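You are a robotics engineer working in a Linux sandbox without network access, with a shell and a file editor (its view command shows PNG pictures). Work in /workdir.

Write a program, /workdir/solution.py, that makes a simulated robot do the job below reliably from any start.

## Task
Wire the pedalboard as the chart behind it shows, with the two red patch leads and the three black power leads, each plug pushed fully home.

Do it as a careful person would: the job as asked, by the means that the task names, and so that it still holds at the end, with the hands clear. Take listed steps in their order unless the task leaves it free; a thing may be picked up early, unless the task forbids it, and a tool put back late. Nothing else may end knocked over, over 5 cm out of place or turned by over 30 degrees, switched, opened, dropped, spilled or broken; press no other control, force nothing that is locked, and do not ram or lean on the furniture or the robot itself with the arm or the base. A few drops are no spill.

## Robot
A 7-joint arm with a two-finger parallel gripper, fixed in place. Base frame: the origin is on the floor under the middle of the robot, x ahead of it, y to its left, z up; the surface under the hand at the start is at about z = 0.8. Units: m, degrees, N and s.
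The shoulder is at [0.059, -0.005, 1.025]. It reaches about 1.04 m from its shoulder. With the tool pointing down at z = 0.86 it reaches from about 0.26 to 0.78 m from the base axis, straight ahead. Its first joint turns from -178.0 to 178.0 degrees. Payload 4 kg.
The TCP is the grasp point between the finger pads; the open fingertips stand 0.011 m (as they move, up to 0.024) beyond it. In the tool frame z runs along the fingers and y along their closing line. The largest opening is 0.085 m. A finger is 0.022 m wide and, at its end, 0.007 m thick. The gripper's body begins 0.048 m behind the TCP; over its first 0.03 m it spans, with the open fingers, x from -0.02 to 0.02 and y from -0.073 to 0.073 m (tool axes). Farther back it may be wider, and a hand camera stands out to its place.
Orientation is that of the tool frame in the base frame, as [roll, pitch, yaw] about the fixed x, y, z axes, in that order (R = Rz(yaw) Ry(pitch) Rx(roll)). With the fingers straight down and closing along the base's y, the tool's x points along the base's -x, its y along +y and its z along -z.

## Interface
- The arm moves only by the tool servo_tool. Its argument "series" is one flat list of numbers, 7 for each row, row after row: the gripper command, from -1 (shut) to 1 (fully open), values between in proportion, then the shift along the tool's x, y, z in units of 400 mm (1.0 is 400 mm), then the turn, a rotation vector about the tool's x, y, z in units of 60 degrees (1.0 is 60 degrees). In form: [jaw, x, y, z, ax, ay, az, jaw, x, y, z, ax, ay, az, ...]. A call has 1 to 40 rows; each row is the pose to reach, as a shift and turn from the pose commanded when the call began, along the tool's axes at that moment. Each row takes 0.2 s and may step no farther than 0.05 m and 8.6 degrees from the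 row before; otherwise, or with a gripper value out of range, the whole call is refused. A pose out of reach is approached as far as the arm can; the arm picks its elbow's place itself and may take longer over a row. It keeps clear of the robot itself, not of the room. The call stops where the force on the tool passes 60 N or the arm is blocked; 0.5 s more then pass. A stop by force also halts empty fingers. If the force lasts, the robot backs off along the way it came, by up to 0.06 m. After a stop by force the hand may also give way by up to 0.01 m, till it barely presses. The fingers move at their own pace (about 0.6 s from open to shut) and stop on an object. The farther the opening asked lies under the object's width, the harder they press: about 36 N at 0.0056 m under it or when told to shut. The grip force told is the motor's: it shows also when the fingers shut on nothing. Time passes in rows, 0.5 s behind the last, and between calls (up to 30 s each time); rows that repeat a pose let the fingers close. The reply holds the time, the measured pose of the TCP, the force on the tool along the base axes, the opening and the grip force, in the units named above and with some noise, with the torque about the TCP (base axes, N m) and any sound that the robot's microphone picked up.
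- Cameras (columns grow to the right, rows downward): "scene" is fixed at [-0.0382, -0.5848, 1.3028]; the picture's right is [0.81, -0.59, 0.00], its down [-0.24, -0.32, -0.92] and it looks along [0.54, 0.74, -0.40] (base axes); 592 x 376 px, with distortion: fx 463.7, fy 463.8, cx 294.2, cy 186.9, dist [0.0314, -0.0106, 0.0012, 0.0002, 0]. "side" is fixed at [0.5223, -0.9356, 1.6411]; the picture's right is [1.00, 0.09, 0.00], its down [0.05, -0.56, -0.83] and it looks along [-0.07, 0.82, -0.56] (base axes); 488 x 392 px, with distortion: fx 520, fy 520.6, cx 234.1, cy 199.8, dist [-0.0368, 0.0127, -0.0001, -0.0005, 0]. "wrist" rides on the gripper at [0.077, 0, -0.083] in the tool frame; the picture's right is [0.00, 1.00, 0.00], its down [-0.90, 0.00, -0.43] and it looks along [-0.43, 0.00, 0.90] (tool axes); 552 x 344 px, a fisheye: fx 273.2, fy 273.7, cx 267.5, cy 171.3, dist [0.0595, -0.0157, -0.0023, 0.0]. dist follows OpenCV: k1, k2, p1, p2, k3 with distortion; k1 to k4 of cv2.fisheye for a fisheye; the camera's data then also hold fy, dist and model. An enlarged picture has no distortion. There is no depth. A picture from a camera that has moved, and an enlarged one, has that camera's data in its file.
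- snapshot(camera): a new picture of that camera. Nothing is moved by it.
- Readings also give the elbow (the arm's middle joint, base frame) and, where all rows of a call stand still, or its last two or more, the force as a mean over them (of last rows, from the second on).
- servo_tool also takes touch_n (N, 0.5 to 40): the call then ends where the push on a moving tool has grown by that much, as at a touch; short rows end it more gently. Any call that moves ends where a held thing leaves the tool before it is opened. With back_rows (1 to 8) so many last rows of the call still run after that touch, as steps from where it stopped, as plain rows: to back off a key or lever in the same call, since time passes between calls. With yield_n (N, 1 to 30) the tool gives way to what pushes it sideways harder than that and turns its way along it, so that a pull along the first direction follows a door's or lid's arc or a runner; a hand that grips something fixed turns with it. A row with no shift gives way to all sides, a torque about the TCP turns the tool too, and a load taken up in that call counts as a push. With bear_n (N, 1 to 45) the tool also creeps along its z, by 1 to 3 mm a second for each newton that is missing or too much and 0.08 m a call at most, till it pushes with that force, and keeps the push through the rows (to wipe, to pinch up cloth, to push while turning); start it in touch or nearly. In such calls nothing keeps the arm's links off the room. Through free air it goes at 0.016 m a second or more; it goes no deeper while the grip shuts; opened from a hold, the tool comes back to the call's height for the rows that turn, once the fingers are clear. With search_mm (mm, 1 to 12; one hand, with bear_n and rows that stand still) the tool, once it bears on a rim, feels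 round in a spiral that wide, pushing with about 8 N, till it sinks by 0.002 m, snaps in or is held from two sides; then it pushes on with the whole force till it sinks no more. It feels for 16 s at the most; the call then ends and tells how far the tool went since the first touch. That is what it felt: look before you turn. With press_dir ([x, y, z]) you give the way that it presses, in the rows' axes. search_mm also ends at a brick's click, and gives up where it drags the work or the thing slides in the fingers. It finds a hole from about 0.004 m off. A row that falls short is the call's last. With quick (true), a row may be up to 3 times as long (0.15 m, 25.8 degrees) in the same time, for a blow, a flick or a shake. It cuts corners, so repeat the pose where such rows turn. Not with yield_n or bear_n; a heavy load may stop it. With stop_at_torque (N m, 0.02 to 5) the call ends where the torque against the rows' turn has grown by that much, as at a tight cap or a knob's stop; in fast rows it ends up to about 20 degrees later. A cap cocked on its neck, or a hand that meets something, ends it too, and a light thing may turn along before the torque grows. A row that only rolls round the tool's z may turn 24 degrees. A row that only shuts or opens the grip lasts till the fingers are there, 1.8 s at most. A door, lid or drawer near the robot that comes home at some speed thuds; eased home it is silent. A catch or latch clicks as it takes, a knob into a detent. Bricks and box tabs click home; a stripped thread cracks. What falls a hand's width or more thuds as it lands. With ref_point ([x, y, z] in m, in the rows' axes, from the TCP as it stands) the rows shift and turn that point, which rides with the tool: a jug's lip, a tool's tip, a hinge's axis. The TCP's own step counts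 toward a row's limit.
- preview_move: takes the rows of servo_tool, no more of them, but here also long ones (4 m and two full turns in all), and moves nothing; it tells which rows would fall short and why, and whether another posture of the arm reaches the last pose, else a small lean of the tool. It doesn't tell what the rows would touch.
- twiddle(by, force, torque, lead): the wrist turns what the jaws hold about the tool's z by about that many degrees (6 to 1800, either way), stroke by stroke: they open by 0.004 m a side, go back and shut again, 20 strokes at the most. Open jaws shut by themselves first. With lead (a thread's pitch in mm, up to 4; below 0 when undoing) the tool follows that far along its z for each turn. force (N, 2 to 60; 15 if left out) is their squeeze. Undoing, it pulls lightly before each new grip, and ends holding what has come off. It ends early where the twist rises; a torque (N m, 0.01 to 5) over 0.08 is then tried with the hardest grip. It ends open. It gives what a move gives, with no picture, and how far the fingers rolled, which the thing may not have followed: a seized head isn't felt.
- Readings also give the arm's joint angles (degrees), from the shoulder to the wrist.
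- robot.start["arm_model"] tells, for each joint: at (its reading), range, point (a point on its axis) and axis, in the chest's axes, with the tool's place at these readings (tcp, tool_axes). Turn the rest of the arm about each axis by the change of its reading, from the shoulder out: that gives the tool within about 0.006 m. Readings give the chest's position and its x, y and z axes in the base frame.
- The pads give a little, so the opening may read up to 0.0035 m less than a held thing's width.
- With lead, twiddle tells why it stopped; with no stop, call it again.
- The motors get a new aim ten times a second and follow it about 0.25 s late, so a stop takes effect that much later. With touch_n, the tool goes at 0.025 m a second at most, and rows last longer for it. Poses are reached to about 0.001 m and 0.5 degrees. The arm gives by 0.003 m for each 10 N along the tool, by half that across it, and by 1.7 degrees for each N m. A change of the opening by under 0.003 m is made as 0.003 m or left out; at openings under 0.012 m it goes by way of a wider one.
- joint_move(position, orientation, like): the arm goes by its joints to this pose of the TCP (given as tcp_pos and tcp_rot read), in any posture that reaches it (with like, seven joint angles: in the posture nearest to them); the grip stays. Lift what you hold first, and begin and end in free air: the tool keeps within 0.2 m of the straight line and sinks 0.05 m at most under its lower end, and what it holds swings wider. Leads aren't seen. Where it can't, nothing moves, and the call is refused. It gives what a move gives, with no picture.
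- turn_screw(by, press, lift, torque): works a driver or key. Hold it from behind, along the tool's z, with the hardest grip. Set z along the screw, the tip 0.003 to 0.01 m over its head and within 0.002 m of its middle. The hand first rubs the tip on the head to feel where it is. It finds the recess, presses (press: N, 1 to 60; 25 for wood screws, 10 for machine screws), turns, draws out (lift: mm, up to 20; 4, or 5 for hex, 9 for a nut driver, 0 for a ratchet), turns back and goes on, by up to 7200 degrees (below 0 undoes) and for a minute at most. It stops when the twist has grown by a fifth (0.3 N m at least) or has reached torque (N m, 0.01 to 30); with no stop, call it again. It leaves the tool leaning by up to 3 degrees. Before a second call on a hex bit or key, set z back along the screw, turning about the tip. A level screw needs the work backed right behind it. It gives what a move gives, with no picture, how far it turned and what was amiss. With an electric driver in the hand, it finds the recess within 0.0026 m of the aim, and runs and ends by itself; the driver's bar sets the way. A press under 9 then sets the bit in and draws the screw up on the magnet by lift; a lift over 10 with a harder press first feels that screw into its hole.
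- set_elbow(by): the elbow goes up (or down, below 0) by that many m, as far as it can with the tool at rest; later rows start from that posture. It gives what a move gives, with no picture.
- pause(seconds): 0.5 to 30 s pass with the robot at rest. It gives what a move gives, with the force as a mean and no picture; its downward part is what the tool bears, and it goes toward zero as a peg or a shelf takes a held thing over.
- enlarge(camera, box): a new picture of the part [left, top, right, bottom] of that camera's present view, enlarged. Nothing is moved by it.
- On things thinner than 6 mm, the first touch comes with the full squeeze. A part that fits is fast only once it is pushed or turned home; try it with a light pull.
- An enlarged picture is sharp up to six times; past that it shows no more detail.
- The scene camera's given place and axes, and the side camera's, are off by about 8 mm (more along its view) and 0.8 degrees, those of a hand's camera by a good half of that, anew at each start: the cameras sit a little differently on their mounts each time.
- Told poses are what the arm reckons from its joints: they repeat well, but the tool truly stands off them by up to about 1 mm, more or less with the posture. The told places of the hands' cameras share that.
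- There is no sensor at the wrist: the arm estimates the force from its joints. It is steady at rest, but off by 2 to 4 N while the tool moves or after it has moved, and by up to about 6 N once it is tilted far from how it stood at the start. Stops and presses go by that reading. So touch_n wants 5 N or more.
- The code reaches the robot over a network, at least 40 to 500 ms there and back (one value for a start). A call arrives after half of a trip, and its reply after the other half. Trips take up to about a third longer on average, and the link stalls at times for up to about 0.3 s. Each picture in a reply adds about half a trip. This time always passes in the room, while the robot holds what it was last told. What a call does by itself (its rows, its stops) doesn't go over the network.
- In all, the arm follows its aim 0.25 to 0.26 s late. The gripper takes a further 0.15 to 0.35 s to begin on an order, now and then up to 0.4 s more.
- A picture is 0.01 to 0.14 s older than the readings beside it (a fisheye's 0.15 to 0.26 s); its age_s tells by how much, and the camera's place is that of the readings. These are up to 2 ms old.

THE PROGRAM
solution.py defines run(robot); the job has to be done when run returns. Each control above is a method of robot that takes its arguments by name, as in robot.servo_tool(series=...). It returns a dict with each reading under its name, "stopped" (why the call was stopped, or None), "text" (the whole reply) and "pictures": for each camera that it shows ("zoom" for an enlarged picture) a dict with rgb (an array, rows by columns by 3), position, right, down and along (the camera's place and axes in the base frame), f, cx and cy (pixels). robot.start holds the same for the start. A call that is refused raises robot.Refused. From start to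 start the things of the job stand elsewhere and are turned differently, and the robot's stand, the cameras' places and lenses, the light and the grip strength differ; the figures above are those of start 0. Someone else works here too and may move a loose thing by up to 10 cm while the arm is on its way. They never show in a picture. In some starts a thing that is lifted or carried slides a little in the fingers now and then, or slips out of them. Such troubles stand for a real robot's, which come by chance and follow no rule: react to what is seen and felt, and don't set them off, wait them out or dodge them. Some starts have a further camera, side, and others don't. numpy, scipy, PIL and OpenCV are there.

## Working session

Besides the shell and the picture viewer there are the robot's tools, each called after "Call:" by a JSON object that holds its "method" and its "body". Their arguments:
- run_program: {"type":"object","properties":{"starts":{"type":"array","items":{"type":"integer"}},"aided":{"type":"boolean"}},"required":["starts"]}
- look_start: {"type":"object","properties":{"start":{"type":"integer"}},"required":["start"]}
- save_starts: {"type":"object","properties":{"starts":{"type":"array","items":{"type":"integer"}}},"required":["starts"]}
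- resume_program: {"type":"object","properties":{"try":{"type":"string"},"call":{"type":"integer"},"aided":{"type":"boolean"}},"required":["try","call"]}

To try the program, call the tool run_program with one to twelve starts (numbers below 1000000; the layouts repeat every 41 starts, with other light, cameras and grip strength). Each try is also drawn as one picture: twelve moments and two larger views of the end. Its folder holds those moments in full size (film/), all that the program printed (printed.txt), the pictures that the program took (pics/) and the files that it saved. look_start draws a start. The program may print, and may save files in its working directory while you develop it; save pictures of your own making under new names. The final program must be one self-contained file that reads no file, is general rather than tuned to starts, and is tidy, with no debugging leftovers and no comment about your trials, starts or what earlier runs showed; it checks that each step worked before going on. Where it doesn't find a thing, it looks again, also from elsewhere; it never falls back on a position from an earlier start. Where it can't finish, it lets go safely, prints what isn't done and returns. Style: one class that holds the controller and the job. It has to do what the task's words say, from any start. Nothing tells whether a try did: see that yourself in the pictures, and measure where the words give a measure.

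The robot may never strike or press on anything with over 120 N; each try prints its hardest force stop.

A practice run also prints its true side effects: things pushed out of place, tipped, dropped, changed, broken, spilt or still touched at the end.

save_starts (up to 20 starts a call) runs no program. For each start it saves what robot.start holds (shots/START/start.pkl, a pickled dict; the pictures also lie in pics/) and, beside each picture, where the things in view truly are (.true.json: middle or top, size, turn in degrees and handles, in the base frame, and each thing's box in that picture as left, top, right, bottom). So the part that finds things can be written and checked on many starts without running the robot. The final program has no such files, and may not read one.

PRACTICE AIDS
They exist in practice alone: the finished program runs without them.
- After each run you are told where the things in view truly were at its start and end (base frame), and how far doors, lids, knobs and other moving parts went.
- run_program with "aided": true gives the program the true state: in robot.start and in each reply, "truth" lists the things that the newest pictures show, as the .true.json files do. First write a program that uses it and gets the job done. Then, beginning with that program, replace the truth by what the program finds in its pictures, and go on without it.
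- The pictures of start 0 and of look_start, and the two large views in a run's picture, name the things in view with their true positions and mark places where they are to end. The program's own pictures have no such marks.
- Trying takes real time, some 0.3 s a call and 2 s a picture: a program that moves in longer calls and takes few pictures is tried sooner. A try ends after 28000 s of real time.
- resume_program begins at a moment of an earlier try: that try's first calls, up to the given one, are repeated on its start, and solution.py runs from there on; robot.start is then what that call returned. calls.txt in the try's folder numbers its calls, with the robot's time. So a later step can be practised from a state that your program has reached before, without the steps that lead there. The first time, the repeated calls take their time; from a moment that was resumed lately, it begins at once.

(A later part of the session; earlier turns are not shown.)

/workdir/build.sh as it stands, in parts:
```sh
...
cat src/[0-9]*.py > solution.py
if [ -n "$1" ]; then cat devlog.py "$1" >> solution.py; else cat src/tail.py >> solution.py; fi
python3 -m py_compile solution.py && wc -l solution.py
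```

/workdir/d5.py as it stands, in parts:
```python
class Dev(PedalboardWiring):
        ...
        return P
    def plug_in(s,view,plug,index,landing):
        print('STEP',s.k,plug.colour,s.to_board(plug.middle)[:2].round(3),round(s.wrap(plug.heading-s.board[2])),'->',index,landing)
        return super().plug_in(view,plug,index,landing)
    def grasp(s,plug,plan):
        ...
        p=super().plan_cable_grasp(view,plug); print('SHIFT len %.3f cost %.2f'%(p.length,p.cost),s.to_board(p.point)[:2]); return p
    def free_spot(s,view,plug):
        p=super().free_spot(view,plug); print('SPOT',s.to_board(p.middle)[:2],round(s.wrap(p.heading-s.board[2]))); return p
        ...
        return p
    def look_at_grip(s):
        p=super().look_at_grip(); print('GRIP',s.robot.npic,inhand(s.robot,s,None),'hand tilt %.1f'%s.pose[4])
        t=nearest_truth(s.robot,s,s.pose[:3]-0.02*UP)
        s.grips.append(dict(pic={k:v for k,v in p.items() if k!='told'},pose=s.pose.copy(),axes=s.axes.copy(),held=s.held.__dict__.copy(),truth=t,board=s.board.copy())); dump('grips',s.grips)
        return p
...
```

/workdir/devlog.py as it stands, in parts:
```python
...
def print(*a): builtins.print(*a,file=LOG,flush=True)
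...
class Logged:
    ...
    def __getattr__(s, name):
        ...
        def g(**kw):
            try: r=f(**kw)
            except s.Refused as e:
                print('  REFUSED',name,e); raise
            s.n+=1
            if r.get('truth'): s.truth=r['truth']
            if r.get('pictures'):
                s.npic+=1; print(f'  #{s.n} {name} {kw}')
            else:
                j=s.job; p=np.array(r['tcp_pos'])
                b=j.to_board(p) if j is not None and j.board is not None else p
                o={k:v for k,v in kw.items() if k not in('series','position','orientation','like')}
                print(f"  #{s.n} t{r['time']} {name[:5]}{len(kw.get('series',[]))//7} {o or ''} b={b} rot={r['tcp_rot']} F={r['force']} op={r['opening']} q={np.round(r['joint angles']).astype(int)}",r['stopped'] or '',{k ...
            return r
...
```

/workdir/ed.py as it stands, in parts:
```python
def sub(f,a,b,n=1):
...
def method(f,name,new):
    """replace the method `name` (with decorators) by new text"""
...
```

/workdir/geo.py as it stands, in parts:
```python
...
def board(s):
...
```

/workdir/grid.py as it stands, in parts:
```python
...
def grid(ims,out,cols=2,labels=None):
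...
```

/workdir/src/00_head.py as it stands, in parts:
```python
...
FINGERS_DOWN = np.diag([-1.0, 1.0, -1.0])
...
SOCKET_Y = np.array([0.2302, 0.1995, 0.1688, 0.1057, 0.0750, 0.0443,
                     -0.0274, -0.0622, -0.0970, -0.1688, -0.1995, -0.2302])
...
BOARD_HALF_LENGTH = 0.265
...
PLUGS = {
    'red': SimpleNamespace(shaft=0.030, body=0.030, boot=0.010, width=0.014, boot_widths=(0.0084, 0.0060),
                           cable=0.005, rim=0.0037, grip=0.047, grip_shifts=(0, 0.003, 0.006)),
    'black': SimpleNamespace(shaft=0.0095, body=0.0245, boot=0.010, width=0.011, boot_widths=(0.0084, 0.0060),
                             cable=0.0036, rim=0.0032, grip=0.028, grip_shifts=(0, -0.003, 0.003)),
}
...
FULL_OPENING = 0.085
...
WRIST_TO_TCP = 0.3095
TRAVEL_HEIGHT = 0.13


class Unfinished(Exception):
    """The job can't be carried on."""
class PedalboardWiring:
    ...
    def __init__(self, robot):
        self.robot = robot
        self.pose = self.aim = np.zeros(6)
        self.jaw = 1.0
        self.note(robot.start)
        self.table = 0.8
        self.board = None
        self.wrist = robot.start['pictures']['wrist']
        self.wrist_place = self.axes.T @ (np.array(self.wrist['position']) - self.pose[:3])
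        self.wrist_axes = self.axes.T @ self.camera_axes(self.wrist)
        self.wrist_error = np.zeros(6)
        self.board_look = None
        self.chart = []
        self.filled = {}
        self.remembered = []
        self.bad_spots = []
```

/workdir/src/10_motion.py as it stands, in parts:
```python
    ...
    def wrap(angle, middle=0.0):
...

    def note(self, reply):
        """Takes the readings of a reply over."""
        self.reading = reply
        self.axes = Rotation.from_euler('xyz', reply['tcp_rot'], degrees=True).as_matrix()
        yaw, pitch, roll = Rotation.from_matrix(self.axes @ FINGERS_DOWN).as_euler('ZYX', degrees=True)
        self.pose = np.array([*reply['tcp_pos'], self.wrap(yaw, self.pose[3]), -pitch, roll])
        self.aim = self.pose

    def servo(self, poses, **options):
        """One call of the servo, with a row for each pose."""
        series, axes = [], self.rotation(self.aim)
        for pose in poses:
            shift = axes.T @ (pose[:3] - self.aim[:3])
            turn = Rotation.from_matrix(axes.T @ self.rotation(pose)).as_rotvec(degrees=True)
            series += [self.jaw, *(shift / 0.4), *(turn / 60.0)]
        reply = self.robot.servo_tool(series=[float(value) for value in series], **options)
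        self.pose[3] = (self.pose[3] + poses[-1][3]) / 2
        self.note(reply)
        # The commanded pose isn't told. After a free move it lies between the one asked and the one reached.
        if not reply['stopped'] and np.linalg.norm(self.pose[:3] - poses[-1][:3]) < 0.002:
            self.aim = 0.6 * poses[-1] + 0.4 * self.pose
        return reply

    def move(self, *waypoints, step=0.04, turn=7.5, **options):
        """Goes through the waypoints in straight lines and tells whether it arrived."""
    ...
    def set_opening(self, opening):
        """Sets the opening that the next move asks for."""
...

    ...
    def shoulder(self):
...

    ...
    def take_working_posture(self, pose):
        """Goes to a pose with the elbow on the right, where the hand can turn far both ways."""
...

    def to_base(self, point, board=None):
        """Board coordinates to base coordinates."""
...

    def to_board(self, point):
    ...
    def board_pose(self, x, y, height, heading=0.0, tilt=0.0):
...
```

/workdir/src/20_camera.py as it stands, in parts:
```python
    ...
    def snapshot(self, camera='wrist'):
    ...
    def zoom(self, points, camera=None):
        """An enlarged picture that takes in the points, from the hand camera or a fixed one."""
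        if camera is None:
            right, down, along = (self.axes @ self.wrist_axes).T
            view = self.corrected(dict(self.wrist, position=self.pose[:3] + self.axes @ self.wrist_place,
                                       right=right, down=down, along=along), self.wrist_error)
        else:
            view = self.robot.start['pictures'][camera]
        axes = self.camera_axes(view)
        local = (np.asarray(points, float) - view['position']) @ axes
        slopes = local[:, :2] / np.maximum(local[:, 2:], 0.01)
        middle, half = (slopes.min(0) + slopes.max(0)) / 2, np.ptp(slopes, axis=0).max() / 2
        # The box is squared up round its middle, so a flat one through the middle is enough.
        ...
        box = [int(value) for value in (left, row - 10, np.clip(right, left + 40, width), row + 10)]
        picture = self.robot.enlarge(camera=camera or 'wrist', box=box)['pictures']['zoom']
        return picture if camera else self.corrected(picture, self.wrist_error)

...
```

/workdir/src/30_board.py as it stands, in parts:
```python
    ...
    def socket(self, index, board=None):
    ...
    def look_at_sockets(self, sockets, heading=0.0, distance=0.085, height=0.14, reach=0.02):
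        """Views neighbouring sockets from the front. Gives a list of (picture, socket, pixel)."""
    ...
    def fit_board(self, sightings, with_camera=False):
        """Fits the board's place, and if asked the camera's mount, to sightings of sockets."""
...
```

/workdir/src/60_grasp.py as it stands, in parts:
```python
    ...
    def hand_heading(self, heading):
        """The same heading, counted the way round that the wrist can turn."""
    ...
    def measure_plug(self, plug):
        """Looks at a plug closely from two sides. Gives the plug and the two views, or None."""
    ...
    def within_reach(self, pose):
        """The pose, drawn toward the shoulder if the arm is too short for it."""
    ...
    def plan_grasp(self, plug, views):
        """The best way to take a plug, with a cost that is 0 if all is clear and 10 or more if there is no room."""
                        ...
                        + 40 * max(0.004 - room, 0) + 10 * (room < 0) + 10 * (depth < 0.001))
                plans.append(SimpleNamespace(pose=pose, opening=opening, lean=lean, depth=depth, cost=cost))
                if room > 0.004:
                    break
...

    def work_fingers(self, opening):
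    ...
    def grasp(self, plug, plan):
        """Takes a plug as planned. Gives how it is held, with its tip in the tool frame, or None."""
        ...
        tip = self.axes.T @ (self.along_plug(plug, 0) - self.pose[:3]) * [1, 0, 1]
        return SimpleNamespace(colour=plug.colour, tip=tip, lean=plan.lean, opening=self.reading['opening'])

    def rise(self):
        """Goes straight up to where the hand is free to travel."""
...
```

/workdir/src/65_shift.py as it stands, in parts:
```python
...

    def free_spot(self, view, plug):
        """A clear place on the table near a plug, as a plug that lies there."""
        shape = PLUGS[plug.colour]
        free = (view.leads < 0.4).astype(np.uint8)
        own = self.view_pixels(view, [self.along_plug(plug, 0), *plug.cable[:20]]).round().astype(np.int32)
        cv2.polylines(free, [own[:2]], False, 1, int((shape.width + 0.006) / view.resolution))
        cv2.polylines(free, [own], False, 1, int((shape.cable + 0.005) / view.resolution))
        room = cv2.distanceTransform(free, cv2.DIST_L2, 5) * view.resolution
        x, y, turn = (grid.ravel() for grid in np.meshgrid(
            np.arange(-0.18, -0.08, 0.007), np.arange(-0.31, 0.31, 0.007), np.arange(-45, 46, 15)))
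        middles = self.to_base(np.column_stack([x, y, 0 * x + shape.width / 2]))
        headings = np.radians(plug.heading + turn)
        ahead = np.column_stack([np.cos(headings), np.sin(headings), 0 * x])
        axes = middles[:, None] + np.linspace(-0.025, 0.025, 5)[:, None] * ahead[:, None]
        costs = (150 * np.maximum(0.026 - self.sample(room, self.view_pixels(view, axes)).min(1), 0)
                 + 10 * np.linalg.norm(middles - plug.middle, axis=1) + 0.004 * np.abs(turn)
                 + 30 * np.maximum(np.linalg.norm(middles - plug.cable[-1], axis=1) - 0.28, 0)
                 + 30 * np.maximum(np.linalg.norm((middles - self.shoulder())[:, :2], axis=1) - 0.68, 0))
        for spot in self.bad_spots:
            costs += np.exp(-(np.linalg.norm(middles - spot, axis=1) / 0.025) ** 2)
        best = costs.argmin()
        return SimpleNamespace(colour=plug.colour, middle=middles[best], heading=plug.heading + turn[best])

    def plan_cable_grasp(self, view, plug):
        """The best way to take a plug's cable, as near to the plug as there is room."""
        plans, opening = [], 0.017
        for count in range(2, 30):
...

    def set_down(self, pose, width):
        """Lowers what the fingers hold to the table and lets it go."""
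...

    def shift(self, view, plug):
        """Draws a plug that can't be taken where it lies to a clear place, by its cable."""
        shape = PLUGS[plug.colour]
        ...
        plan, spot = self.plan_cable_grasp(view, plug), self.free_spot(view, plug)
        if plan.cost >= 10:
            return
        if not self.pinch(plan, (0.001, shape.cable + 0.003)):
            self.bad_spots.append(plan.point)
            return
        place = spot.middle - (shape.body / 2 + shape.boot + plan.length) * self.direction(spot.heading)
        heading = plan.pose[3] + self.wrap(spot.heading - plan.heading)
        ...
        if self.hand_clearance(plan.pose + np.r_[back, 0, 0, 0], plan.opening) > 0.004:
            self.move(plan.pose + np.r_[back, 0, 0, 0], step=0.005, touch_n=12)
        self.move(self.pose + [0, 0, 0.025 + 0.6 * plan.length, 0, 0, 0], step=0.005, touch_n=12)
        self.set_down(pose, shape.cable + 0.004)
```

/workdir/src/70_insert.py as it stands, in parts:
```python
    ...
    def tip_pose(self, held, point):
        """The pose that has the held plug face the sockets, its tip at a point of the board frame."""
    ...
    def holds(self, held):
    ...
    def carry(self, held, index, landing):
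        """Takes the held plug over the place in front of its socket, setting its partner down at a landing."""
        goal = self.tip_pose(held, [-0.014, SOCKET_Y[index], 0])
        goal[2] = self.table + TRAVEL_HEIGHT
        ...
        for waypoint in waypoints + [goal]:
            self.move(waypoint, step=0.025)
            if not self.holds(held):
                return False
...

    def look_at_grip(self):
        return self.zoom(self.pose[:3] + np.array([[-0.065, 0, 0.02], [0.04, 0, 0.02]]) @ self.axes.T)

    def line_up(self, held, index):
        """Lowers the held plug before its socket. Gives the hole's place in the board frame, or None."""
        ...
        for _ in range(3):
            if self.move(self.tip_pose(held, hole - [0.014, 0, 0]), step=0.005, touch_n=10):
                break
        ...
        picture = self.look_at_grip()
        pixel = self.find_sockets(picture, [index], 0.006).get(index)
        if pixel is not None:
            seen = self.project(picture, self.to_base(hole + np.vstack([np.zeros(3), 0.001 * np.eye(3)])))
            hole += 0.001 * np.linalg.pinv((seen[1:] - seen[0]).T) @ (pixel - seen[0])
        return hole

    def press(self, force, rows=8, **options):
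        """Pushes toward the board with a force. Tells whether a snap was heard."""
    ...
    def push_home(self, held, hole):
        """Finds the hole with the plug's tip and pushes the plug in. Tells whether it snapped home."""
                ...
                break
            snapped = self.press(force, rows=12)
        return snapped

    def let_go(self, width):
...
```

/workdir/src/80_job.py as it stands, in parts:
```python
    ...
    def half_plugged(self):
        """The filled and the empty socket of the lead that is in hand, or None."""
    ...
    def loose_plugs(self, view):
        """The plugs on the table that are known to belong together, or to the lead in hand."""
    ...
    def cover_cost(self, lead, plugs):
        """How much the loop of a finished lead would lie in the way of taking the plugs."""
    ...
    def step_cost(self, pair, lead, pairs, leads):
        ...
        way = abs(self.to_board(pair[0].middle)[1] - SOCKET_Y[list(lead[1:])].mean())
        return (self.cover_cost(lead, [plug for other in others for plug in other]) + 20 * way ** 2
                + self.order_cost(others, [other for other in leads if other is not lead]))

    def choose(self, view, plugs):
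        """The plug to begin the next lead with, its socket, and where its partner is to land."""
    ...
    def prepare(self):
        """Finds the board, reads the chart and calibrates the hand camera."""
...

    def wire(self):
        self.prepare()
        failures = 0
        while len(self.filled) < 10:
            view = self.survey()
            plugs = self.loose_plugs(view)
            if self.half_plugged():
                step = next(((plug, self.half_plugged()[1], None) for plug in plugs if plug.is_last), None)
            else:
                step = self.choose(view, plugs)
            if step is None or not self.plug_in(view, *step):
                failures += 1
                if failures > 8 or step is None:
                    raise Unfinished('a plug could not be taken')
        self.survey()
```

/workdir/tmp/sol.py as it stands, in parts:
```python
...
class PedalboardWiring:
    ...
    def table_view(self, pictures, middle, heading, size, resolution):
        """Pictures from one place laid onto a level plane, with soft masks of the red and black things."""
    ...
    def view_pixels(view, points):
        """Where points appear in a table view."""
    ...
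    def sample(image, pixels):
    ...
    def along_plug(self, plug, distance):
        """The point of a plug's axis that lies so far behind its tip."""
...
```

View /workdir/tmp/g.png

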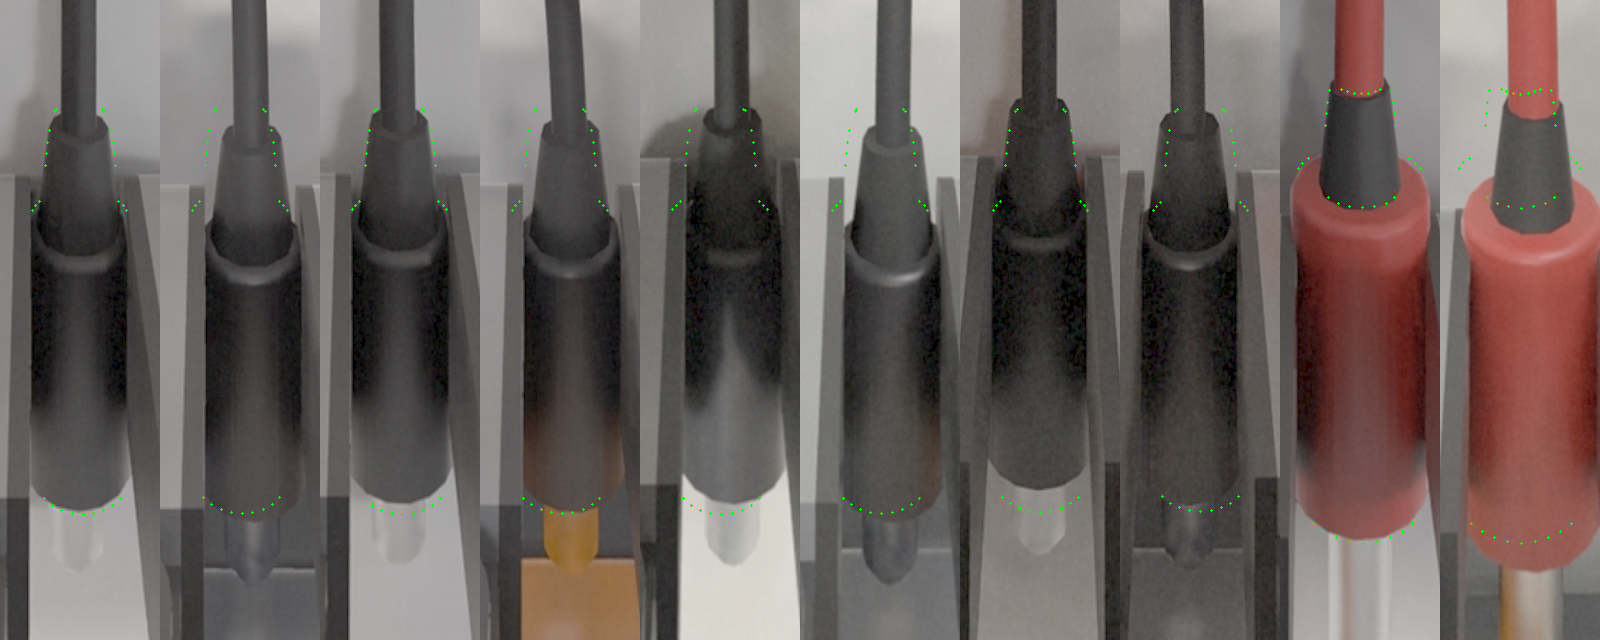

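```bash
cd /workdir && python3 - <<'EOF'
from ed import *
method('src/10_motion.py','note','''
    def note(self, reply):
        """Takes the readings of a reply over."""
        self.reading = reply
        self.axes = Rotation.from_euler('xyz', reply['tcp_rot'], degrees=True).as_matrix()
        yaw, pitch, roll = Rotation.from_matrix(self.axes @ FINGERS_DOWN).as_euler('ZYX', degrees=True)
        self.pose = np.array([*reply['tcp_pos'], self.wrap(yaw, self.pose[3]), -pitch, roll])
''')
sub('src/10_motion.py','''        if not reply['stopped'] and np.linalg.norm(self.pose[:3] - poses[-1][:3]) < 0.002:
            self.aim = 0.6 * poses[-1] + 0.4 * self.pose
''','''        free = not reply['stopped'] and np.linalg.norm(self.pose[:3] - poses[-1][:3]) < 0.002
        self.aim = 0.6 * poses[-1] + 0.4 * self.pose if free else self.pose
''')
sub('src/10_motion.py',"        self.note(reply)\n        return not reply['stopped']","        self.note(reply)\n        self.aim = self.pose\n        return not reply['stopped']")
sub('src/00_head.py',"        self.pose = self.aim = np.zeros(6)\n        self.jaw = 1.0\n        self.note(robot.start)\n","        self.pose = np.zeros(6)\n        self.note(robot.start)\n        self.aim = self.pose\n        self.jaw = 1.0\n")
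sub('src/20_camera.py',"        picture = self.robot.enlarge(camera=camera or 'wrist', box=box)['pictures']['zoom']\n","        reply = self.robot.enlarge(camera=camera or 'wrist', box=box)\n        if 'tcp_pos' in reply:\n            self.note(reply)\n        picture = reply['pictures']['zoom']\n")
sub('devlog.py',"s.npic+=1; print(f'  #{s.n} {name} {kw}')","s.npic+=1; print(f'  #{s.n} {name} {kw}',s.job.to_board(r['tcp_pos']) if 'tcp_pos' in r and s.job.board is not None else list(r),r.get('tcp_rot'))")
sub('src/00_head.py',"self.board_look = None","self.board_look = None\n        self.board_in_doubt = False")

open('src/30_board.py','a').write('''    def locate_board(self):
        """Measures the board's place anew, from its free sockets."""
        for heading in (0, 25, -25):
            sightings = []
            for pedal in range(4):
                free = [index for index in range(3 * pedal, 3 * pedal + 3) if index not in self.filled]
                if free:
                    sightings += self.look_at_sockets(free, heading, reach=0.012)
            span = np.ptp(SOCKET_Y[[index for _, index, _ in sightings] or [0]])
            if span > 0.2 and self.fit_board(sightings) < 0.001:
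                return
        raise Unfinished('the pedalboard was lost from sight')

    def board_has_moved(self):
        """Tells from the overview whether the board has moved, and if so takes its rough new place."""
        seen = self.board_by_colour(self.snapshot())
        if seen is None:
            return False
        if self.board_look is None:
            self.board_look = seen - self.board
        change = seen - self.board_look - self.board
        moved = np.hypot(*change[:2]) + BOARD_HALF_LENGTH * abs(np.radians(change[2])) > 0.006
        if moved:
            self.board = self.board + change
        return moved

''')
method('src/60_grasp.py','survey','''
    def survey(self):
        """Looks at the whole table from above and gives the view."""
        for _ in range(3):
            pose = self.board_pose(-0.12, 0.0, 0.31, tilt=4.0)
            self.rise()
            self.set_opening(FULL_OPENING)
            self.move(pose)
            self.take_working_posture(pose)
            if not (self.board_has_moved() or self.board_in_doubt):
                break
            self.locate_board()
            self.board_in_doubt = False
        pictures = [self.zoom(self.to_base([[x, y + side * 0.15, 0] for x in (0.0, -0.3) for side in (-1, 1)]))
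                    for y in (-0.3, 0.3, 0.0)]
        return self.table_view(pictures, self.to_base([-0.11, 0, 0.006]), self.board[2], (0.92, 0.42), 0.0008)
''')
sub('src/60_grasp.py',"lean=lean, depth=depth, cost=cost))","lean=lean, depth=depth,\n                                             clutter=clutter, cost=cost))")
sub('src/60_grasp.py',"        return SimpleNamespace(colour=plug.colour, tip=tip, lean=plan.lean, opening=self.reading['opening'])","        return SimpleNamespace(colour=plug.colour, tip=tip, lean=plan.lean, opening=self.reading['opening'],\n                               taken_at=self.pose)")
method('src/65_shift.py','free_spot','''
    def free_spot(self, view, plug):
        """A clear place on the table where a plug will stay, as a plug that lies there."""
        shape = PLUGS[plug.colour]
        free = (view.leads < 0.4).astype(np.uint8)
        own = self.view_pixels(view, [self.along_plug(plug, 0), *plug.cable[:25]]).round().astype(np.int32)
        cv2.polylines(free, [own[:2]], False, 1, int((shape.width + 0.006) / view.resolution))
        cv2.polylines(free, [own], False, 1, int((shape.cable + 0.005) / view.resolution))
        room = cv2.distanceTransform(free, cv2.DIST_L2, 5) * view.resolution
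        x, y = (grid.ravel() for grid in np.meshgrid(np.arange(-0.19, -0.08, 0.005), np.arange(-0.32, 0.32, 0.005)))
        middles = self.to_base(np.column_stack([x, y, 0 * x + shape.width / 2]))
        costs = (10 * np.linalg.norm(middles - plug.middle, axis=1)
                 + 30 * np.maximum(np.linalg.norm((middles - self.shoulder())[:, :2], axis=1) - 0.68, 0))
        headings = plug.heading + 0 * x
        if plug.is_last:
            # A lead that is plugged in at one end rests in a wide bow; from a narrow one it springs shut.
            aside = y - SOCKET_Y[self.half_plugged()[0]]
            headings = self.board[2] + np.degrees(np.arctan2(0.75 * aside, x + 0.2))
            costs += 40 * np.maximum(shape.bow - np.abs(aside), 0) + 40 * np.maximum(np.hypot(aside, x) - 0.27, 0)
        ahead = np.column_stack([np.cos(np.radians(headings)), np.sin(np.radians(headings)), 0 * x])
        axes = middles[:, None] + np.linspace(-0.025, 0.025, 5)[:, None] * ahead[:, None]
        costs += 150 * np.maximum(0.026 - self.sample(room, self.view_pixels(view, axes)).min(1), 0)
        for spot in self.bad_spots:
            costs += np.exp(-(np.linalg.norm(middles - spot, axis=1) / 0.025) ** 2)
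        return SimpleNamespace(colour=plug.colour, middle=middles[costs.argmin()], heading=headings[costs.argmin()])
''')
sub('src/00_head.py',"grip_shifts=(0, 0.003, 0.006)),","grip_shifts=(0, 0.003, 0.006), bow=0.17),")
sub('src/00_head.py',"grip_shifts=(0, -0.003, 0.003)),","grip_shifts=(0, -0.003, 0.003), bow=0.12),")
method('src/65_shift.py','set_down','''
    def set_down(self, pose):
        """Lowers what the fingers hold to the table and lets it go."""
        if self.move(np.r_[pose[:2], max(self.pose[2], pose[2]), pose[3:]], step=0.005, touch_n=PULL_LIMIT):
            self.move(pose + [0, 0, 0.002, 0, 0, 0], step=0.005, touch_n=8)
        else:
            self.move(np.r_[self.pose[:2], pose[2] + 0.002, self.pose[3:]], step=0.005, touch_n=8)
        self.let_go()
''')
sub('src/65_shift.py',"        self.move(self.pose + [0, 0, 0.025 + 0.6 * plan.length, 0, 0, 0], step=0.005, touch_n=12)\n        self.set_down(pose, shape.cable + 0.004)","        self.move(self.pose + [0, 0, 0.03 + 0.6 * plan.length, 0, 0, 0], step=0.005, touch_n=PULL_LIMIT)\n        self.set_down(pose)")
sub('src/65_shift.py',"step=0.005, touch_n=12)","step=0.005, touch_n=PULL_LIMIT)")
sub('src/65_shift.py','''by its cable."""''','''by its cable. Tells whether it did."""''')
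sub('src/65_shift.py',"        if plan.cost >= 10:\n            return\n","        if plan.cost >= 10:\n            return False\n")
sub('src/65_shift.py',"            self.bad_spots.append(plan.point)\n            return\n","            self.bad_spots.append(plan.point)\n            return False\n")
sub('src/65_shift.py',"        self.set_down(pose)\n","        self.set_down(pose)\n        return True\n")
sub('src/00_head.py',"TRAVEL_HEIGHT = 0.13","TRAVEL_HEIGHT = 0.13\nSTANDOFF = 0.02\nPULL_LIMIT = 9.0")
method('src/70_insert.py','let_go','''
    def let_go(self):
        """Opens the fingers a little wider than what they hold and lifts them away."""
        self.work_fingers(max(self.reading['opening'] + 0.009, 0.017))
        self.rise()
''')
sub('src/70_insert.py',"self.move(waypoint, step=0.025)\n            if not self.holds(held):","self.move(waypoint, step=0.01, touch_n=PULL_LIMIT)\n            if self.reading['stopped'] or not self.holds(held):")
sub('src/70_insert.py',"-0.014, SOCKET_Y","-STANDOFF, SOCKET_Y")
sub('src/70_insert.py',"[0.014, 0, 0]","[STANDOFF, 0, 0]",2)
sub('src/70_insert.py',"[[-0.065, 0, 0.02], [0.04, 0, 0.02]]","[[-0.09, 0, 0.02], [0.034, 0, 0.02]]")
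sub('src/70_insert.py',"[index], 0.006)","[index], 0.005)")
sub('src/70_insert.py',"            hole += 0.001 * np.linalg.pinv((seen[1:] - seen[0]).T) @ (pixel - seen[0])","            doubt = np.array([1.5, 1.0, 0.8])\n            hole += 0.001 * doubt * (np.linalg.pinv((seen[1:] - seen[0]).T * doubt) @ (pixel - seen[0]))")
sub('src/70_insert.py',"            snapped = self.press(force, rows=12)\n","            snapped = self.press(force, rows=12)\n            self.board_in_doubt |= force > 20\n")
sub('src/80_job.py',"        return (self.cover_cost(lead, [plug for other in others for plug in other]) + 20 * way ** 2\n","        buried = (lead[0] == 'black') * sum(other[0].colour == 'red' for other in others)\n        return (self.cover_cost(lead, [plug for other in others for plug in other]) + 20 * way ** 2 + buried\n")
method('src/80_job.py','take','''
    def take(self, view, plug, tries):
        """Picks a plug up. Gives how it is held, or None; a plug that lies badly is moved instead."""
        self.set_opening(0.021)
        self.move(self.within_reach([*plug.middle[:2], self.table + 0.2, self.hand_heading(plug.heading), 0, 0]))
        measured = self.measure_plug(plug)
        plan = self.plan_grasp(*measured) if measured else None
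        can_take = plan and plan.cost < 10 and plan.clutter < 0.12 + 0.1 * tries
        held = self.grasp(measured[0], plan) if can_take else None
        if held is None:
            self.shift(view, plug)
        return held
''')
method('src/80_job.py','plug_in','''
    def plug_in(self, view, plug, index, landing, tries):
        """Takes a plug from the table and puts it into a socket. Tells whether that worked."""
        held = self.take(view, plug, tries)
        if held is None:
            return False
        self.look_at_grip()
        hole = self.line_up(held, index) if self.carry(held, index, landing) else None
        if hole is not None and self.holds(held):
            if self.push_home(held, hole):
                self.press(3)
                self.let_go()
                self.filled[index] = plug.lead
                return True
            self.move(self.tip_pose(held, hole - [STANDOFF, 0, 0]), step=0.003)
            self.board_in_doubt = True
        if self.holds(held):
            if self.to_board(self.pose)[0] > -0.1:
                self.rise()
            self.set_down(held.taken_at)
        else:
            self.let_go()
        return False
''')
method('src/80_job.py','wire','''
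    def wire(self):
        self.prepare()
        tries = 0
        while len(self.filled) < 10:
            view = self.survey()
            plugs = self.loose_plugs(view)
            if self.half_plugged():
                step = next(((plug, self.half_plugged()[1], None) for plug in plugs if plug.is_last), None)
            else:
                step = self.choose(view, plugs)
            if step is not None and self.plug_in(view, *step, tries):
                tries, self.bad_spots = 0, []
            elif (tries := tries + 1) > 5 or step is None:
                raise Unfinished('a plug could not be taken')
        self.survey()
''')
sub('d5.py',"def plug_in(s,view,plug,index,landing):","def plug_in(s,view,plug,index,landing,tries):")
sub('d5.py',"super().plug_in(view,plug,index,landing)","super().plug_in(view,plug,index,landing,tries)")
sub('d5.py',"    def look_at_grip(s):","""    def board_has_moved(s):
        b=s.board.copy(); m=super().board_has_moved()
        if m: print('NOTE moved',((s.board-b)*[1000,1000,1]).round(1))
        return m
    def board_by_colour(s,p):
        r=super().board_by_colour(p); print('COL',None if r is None or s.board is None else ((r-s.board)*[1000,1000,1]).round(1)); return r
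    def locate_board(s):
        b=s.board.copy(); super().locate_board(); print('NOTE located',((s.board-b)*[1000,1000,1]).round(1))
    def carry(s,held,index,landing):
        r=super().carry(held,index,landing)
        if not r: print('NOTE carryfail',s.reading['opening'],str(s.reading['stopped'])[:90],s.to_board(s.pose).round(2))
        return r
    def look_at_grip(s):""")
sub('d5.py',"board=s.board.copy()));","board=s.board.copy(),wrist=(s.wrist_place,s.wrist_axes,s.wrist_error)));")
EOF
./build.sh d5.py
```

```text
1376 solution.py
```

Call:
{"method": "run_program", "body": {"starts": [2,3,9,16,17,23], "aided": true}}

```text
start 2: the program ran to its end; ended at 545 s after 272 calls; force stops 0; side effects: none; picture: runs/019_start2/film.png
truly, at the start (base frame, m): red patch lead middle [0.332, 0.443, 0.803]; patch plug middle [0.382, 0.335, 0.807], turned 136.0 degrees; patch plug middle [0.42, 0.363, 0.807], turned -154.0 degrees; red patch lead middle [0.547, 0.169, 0.806]; patch plug middle [0.46, 0.251, 0.807], turned -39.0 degrees; patch plug middle [0.499, 0.278, 0.807], turned 36.0 degrees; black power lead middle [0.156, 0.542, 0.802]; power plug middle [0.171, 0.431, 0.805], turned -170.0 degrees; power plug middle [0.216, 0.448, 0.805], turned 42.0 degrees; black power lead middle [0.372, 0.25, 0.802]; power plug middle [0.286, 0.291, 0.805], turned -111.0 degrees; power plug middle [0.298, 0.338, 0.805], turned 88.0 degrees; black power lead middle [0.547, 0.147, 0.802]; power plug middle [0.435, 0.144, 0.805], turned -117.0 degrees; power plug middle [0.445, 0.191, 0.806], turned 101.0 degrees; pedalboard middle [0.504, 0.409, 0.845], turned -45.0 degrees
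truly, at the end (base frame, m): red patch lead middle [0.42, 0.153, 0.841]; patch plug middle [0.561, 0.194, 0.851], turned -45.0 degrees; patch plug middle [0.374, 0.294, 0.855], turned 155.0 degrees; red patch lead middle [0.236, 0.238, 0.834]; patch plug middle [0.264, 0.354, 0.858], turned 41.0 degrees; patch plug middle [0.318, 0.321, 0.856], turned -25.0 degrees; black power lead middle [0.154, 0.522, 0.803]; power plug middle [0.171, 0.427, 0.806], turned -155.0 degrees; power plug middle [0.199, 0.412, 0.805], turned -155.0 degrees; black power lead middle [0.369, 0.253, 0.802]; power plug middle [0.293, 0.307, 0.805], turned -125.0 degrees; power plug middle [0.294, 0.339, 0.806], turned 84.0 degrees; black power lead middle [0.546, 0.147, 0.802]; power plug middle [0.432, 0.144, 0.806], turned -151.0 degrees; power plug middle [0.444, 0.191, 0.806], turned 127.0 degrees; pedalboard middle [0.444, 0.331, 0.85], turned -28.0 degrees
UNFINISHED a plug could not be taken [9, 5, 2]

start 3: the program ran to its end; ended at 933 s after 384 calls; force stops 0; side effects: none; picture: runs/019_start3/film.png
truly, at the start (base frame, m): red patch lead middle [0.523, 0.232, 0.803]; patch plug middle [0.443, 0.143, 0.807], turned 70.0 degrees; patch plug middle [0.485, 0.119, 0.807], turned 139.0 degrees; red patch lead middle [0.48, -0.091, 0.804]; patch plug middle [0.437, 0.018, 0.807], turned -168.0 degrees; patch plug middle [0.483, 0.03, 0.807], turned -169.0 degrees; black power lead middle [0.429, 0.357, 0.802]; power plug middle [0.348, 0.28, 0.805], turned 136.0 degrees; power plug middle [0.388, 0.253, 0.805], turned -4.0 degrees; black power lead middle [0.312, -0.026, 0.801]; power plug middle [0.342, 0.081, 0.805], turned -28.0 degrees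; power plug middle [0.384, 0.059, 0.805], turned -27.0 degrees; black power lead middle [0.447, -0.243, 0.802]; power plug middle [0.419, -0.135, 0.805], turned 169.0 degrees; power plug middle [0.467, -0.133, 0.805], turned 172.0 degrees
truly, at the end (base frame, m): red patch lead middle [0.419, 0.198, 0.827]; patch plug middle [0.533, 0.171, 0.849], turned 101.0 degrees; patch plug middle [0.533, 0.234, 0.849], turned 94.0 degrees; red patch lead middle [0.437, 0.003, 0.83]; patch plug middle [0.536, 0.108, 0.849], turned 84.0 degrees; patch plug middle [0.54, -0.104, 0.849], turned 89.0 degrees; black power lead middle [0.435, 0.149, 0.835]; power plug middle [0.53, 0.037, 0.849], turned 102.0 degrees; power plug middle [0.525, 0.264, 0.849], turned -67.0 degrees; black power lead middle [0.427, 0.066, 0.827]; power plug middle [0.528, 0.139, 0.849], turned -87.0 degrees; power plug middle [0.531, 0.002, 0.849], turned -83.0 degrees; black power lead middle [0.428, -0.088, 0.826]; power plug middle [0.532, -0.033, 0.849], turned -87.0 degrees; power plug middle [0.534, -0.135, 0.849], turned 78.0 degrees; pedalboard middle [0.602, 0.066, 0.845], turned -89.0 degrees
DONE 384

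start 9: the program ran to its end; ended at 926 s after 394 calls; force stops 0; side effects: none; picture: runs/019_start9/film.png
truly, at the start (base frame, m): red patch lead middle [0.477, 0.253, 0.803]; patch plug middle [0.446, 0.137, 0.807], turned 96.0 degrees; patch plug middle [0.494, 0.135, 0.807], turned 166.0 degrees; red patch lead middle [0.521, -0.097, 0.803]; patch plug middle [0.463, 0.008, 0.807], turned -179.0 degrees; patch plug middle [0.509, 0.022, 0.807], turned 174.0 degrees; black power lead middle [0.367, 0.361, 0.802]; power plug middle [0.364, 0.249, 0.805], turned 15.0 degrees; power plug middle [0.411, 0.258, 0.805], turned 24.0 degrees; black power lead middle [0.407, -0.05, 0.802]; power plug middle [0.37, 0.055, 0.805], turned 176.0 degrees; power plug middle [0.418, 0.061, 0.805], turned 72.0 degrees; black power lead middle [0.419, -0.216, 0.802]; power plug middle [0.416, -0.105, 0.806], turned -117.0 degrees; power plug middle [0.463, -0.114, 0.805], turned 27.0 degrees; pedalboard middle [0.609, -0.047, 0.845], turned -89.0 degrees
truly, at the end (base frame, m): red patch lead middle [0.432, 0.084, 0.836]; patch plug middle [0.541, 0.057, 0.849], turned -88.0 degrees; patch plug middle [0.54, 0.12, 0.849], turned -81.0 degrees; red patch lead middle [0.445, -0.113, 0.827]; patch plug middle [0.543, -0.005, 0.849], turned -75.0 degrees; patch plug middle [0.548, -0.217, 0.849], turned 90.0 degrees; black power lead middle [0.443, 0.035, 0.83]; power plug middle [0.537, -0.076, 0.849], turned -88.0 degrees; power plug middle [0.532, 0.151, 0.849], turned 119.0 degrees; black power lead middle [0.436, -0.051, 0.826]; power plug middle [0.535, 0.026, 0.849], turned -68.0 degrees; power plug middle [0.538, -0.111, 0.849],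 turned 105.0 degrees; black power lead middle [0.475, -0.208, 0.825]; power plug middle [0.539, -0.146, 0.849], turned -76.0 degrees; power plug middle [0.541, -0.249, 0.85], turned 163.0 degrees; pedalboard middle [0.609, -0.047, 0.845], turned -89.0 degrees
DONE 394

start 16: the program ran to its end; ended at 759 s after 342 calls; force stops 0; side effects: none; picture: runs/019_start16/film.png
truly, at the start (base frame, m): red patch lead middle [0.219, 0.621, 0.804]; patch plug middle [0.255, 0.508, 0.807], turned 34.0 degrees; patch plug middle [0.298, 0.532, 0.807], turned 30.0 degrees; red patch lead middle [0.493, 0.291, 0.806]; patch plug middle [0.401, 0.37, 0.807], turned -153.0 degrees; patch plug middle [0.44, 0.397, 0.807], turned 46.0 degrees; black power lead middle [0.053, 0.65, 0.802]; power plug middle [0.107, 0.552, 0.805], turned 47.0 degrees; power plug middle [0.143, 0.583, 0.805], turned -143.0 degrees; black power lead middle [0.342, 0.355, 0.802]; power plug middle [0.236, 0.391, 0.805], turned -130.0 degrees; power plug middle [0.261, 0.432, 0.805], turned 84.0 degrees; black power lead middle [0.568, 0.244, 0.802]; power plug middle [0.459, 0.271, 0.805], turned -154.0 degrees; power plug middle [0.48, 0.314, 0.805], turned 84.0 degrees
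truly, at the end (base frame, m): red patch lead middle [0.237, 0.495, 0.825]; patch plug middle [0.338, 0.556, 0.849], turned -43.0 degrees; patch plug middle [0.291, 0.598, 0.849], turned 139.0 degrees; red patch lead middle [0.398, 0.363, 0.831]; patch plug middle [0.383, 0.513, 0.849], turned -40.0 degrees; patch plug middle [0.541, 0.371, 0.849], turned 134.0 degrees; black power lead middle [0.286, 0.468, 0.834]; power plug middle [0.432, 0.461, 0.849], turned 139.0 degrees; power plug middle [0.264, 0.614, 0.849], turned 140.0 degrees; black power lead middle [0.342, 0.476, 0.857]; power plug middle [0.356, 0.53, 0.849], turned -33.0 degrees; power plug middle [0.457, 0.437, 0.849], turned -31.0 degrees; black power lead middle [0.439, 0.322, 0.832]; power plug middle [0.483, 0.414, 0.849], turned 109.0 degrees; power plug middle [0.559, 0.344, 0.849], turned 137.0 degrees; pedalboard middle [0.46, 0.533, 0.845], turned -42.0 degrees
DONE 342

start 17: the program ran to its end; ended at 1018 s after 482 calls; force stops 0; side effects: none; picture: runs/019_start17/film.png
truly, at the start (base frame, m): red patch lead middle [0.453, 0.158, 0.804]; patch plug middle [0.442, 0.038, 0.807], turned -176.0 degrees; patch plug middle [0.489, 0.046, 0.807], turned -173.0 degrees; red patch lead middle [0.443, -0.18, 0.803]; patch plug middle [0.454, -0.061, 0.807], turned 147.0 degrees; patch plug middle [0.5, -0.075, 0.807], turned 141.0 degrees; black power lead middle [0.444, 0.238, 0.802]; power plug middle [0.421, 0.128, 0.805], turned 169.0 degrees; power plug middle [0.469, 0.129, 0.805], turned 24.0 degrees; black power lead middle [0.4, -0.042, 0.802]; power plug middle [0.342, 0.052, 0.805], turned -166.0 degrees; power plug middle [0.386, 0.069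, 0.805], turned 33.0 degrees; black power lead middle [0.358, -0.372, 0.802]; power plug middle [0.333, -0.263, 0.805], turned 168.0 degrees; power plug middle [0.381, -0.263, 0.805], turned 16.0 degrees
truly, at the end (base frame, m): red patch lead middle [0.42, 0.056, 0.824]; patch plug middle [0.533, 0.025, 0.849], turned 100.0 degrees; patch plug middle [0.53, 0.088, 0.849], turned 93.0 degrees; red patch lead middle [0.438, -0.146, 0.83]; patch plug middle [0.535, -0.037, 0.849], turned 91.0 degrees; patch plug middle [0.543, -0.249, 0.849], turned 90.0 degrees; black power lead middle [0.439, -0.001, 0.822]; power plug middle [0.531, -0.108, 0.849], turned -160.0 degrees; power plug middle [0.522, 0.118, 0.849], turned -89.0 degrees; black power lead middle [0.441, -0.074, 0.83]; power plug middle [0.527, -0.006, 0.849], turned 91.0 degrees; power plug middle [0.532, -0.143, 0.849], turned -99.0 degrees; black power lead middle [0.43, -0.236, 0.827]; power plug middle [0.533, -0.179, 0.849], turned -89.0 degrees; power plug middle [0.537, -0.281, 0.849], turned -39.0 degrees; pedalboard middle [0.602, -0.078, 0.845], turned -88.0 degrees
DONE 482

start 23: the program ran to its end; ended at 934 s after 460 calls; force stops 0; side effects: none; picture: runs/019_start23/film.png
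truly, at the start (base frame, m): red patch lead middle [0.501, 0.213, 0.803]; patch plug middle [0.458, 0.102, 0.807], turned 90.0 degrees; patch plug middle [0.505, 0.094, 0.807], turned 160.0 degrees; red patch lead middle [0.42, -0.109, 0.803]; patch plug middle [0.467, 0.001, 0.807], turned 131.0 degrees; patch plug middle [0.506, -0.026, 0.807], turned 128.0 degrees; black power lead middle [0.411, 0.301, 0.802]; power plug middle [0.378, 0.194, 0.805], turned 38.0 degrees; power plug middle [0.426, 0.19, 0.805], turned 170.0 degrees; black power lead middle [0.412, -0.147, 0.805]; power plug middle [0.341, -0.061, 0.805], turned -171.0 degrees; power plug middle [0.385, -0.043, 0.805], turned 95.0 degrees; black power lead middle [0.404, -0.335, 0.802]; power plug middle [0.356, -0.234, 0.805], turned -177.0 degrees; power plug middle [0.403, -0.223, 0.805], turned 26.0 degrees; pedalboard middle [0.614, -0.06, 0.845], turned -90.0 degrees
truly, at the end (base frame, m): red patch lead middle [0.436, 0.06, 0.827]; patch plug middle [0.547, 0.046, 0.849], turned 92.0 degrees; patch plug middle [0.546, 0.108, 0.849], turned 94.0 degrees; red patch lead middle [0.449, -0.128, 0.827]; patch plug middle [0.547, -0.017, 0.849], turned -87.0 degrees; patch plug middle [0.549, -0.229, 0.849], turned 87.0 degrees; black power lead middle [0.421, 0.012, 0.817]; power plug middle [0.541, -0.088, 0.849], turned -98.0 degrees; power plug middle [0.489, 0.124, 0.806], turned 103.0 degrees; black power lead middle [0.441, -0.056, 0.826]; power plug middle [0.54, 0.014, 0.849], turned -81.0 degrees; power plug middle [0.541, -0.123, 0.849], turned 95.0 degrees; black power lead middle [0.437, -0.212, 0.826]; power plug middle [0.541, -0.158, 0.849], turned -87.0 degrees; power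 plug middle [0.542, -0.26, 0.849], turned -30.0 degrees; pedalboard middle [0.613, -0.06, 0.845], turned -90.0 degrees
truly, parts that move: left low cupboard door turns from 0 (shut) to 108 (open) degrees: 0 at the start, 0 to 0 on the way, 0 at the end
UNFINISHED a plug could not be taken [9, 5, 3, 2, 7, 4, 10, 8, 6]
```

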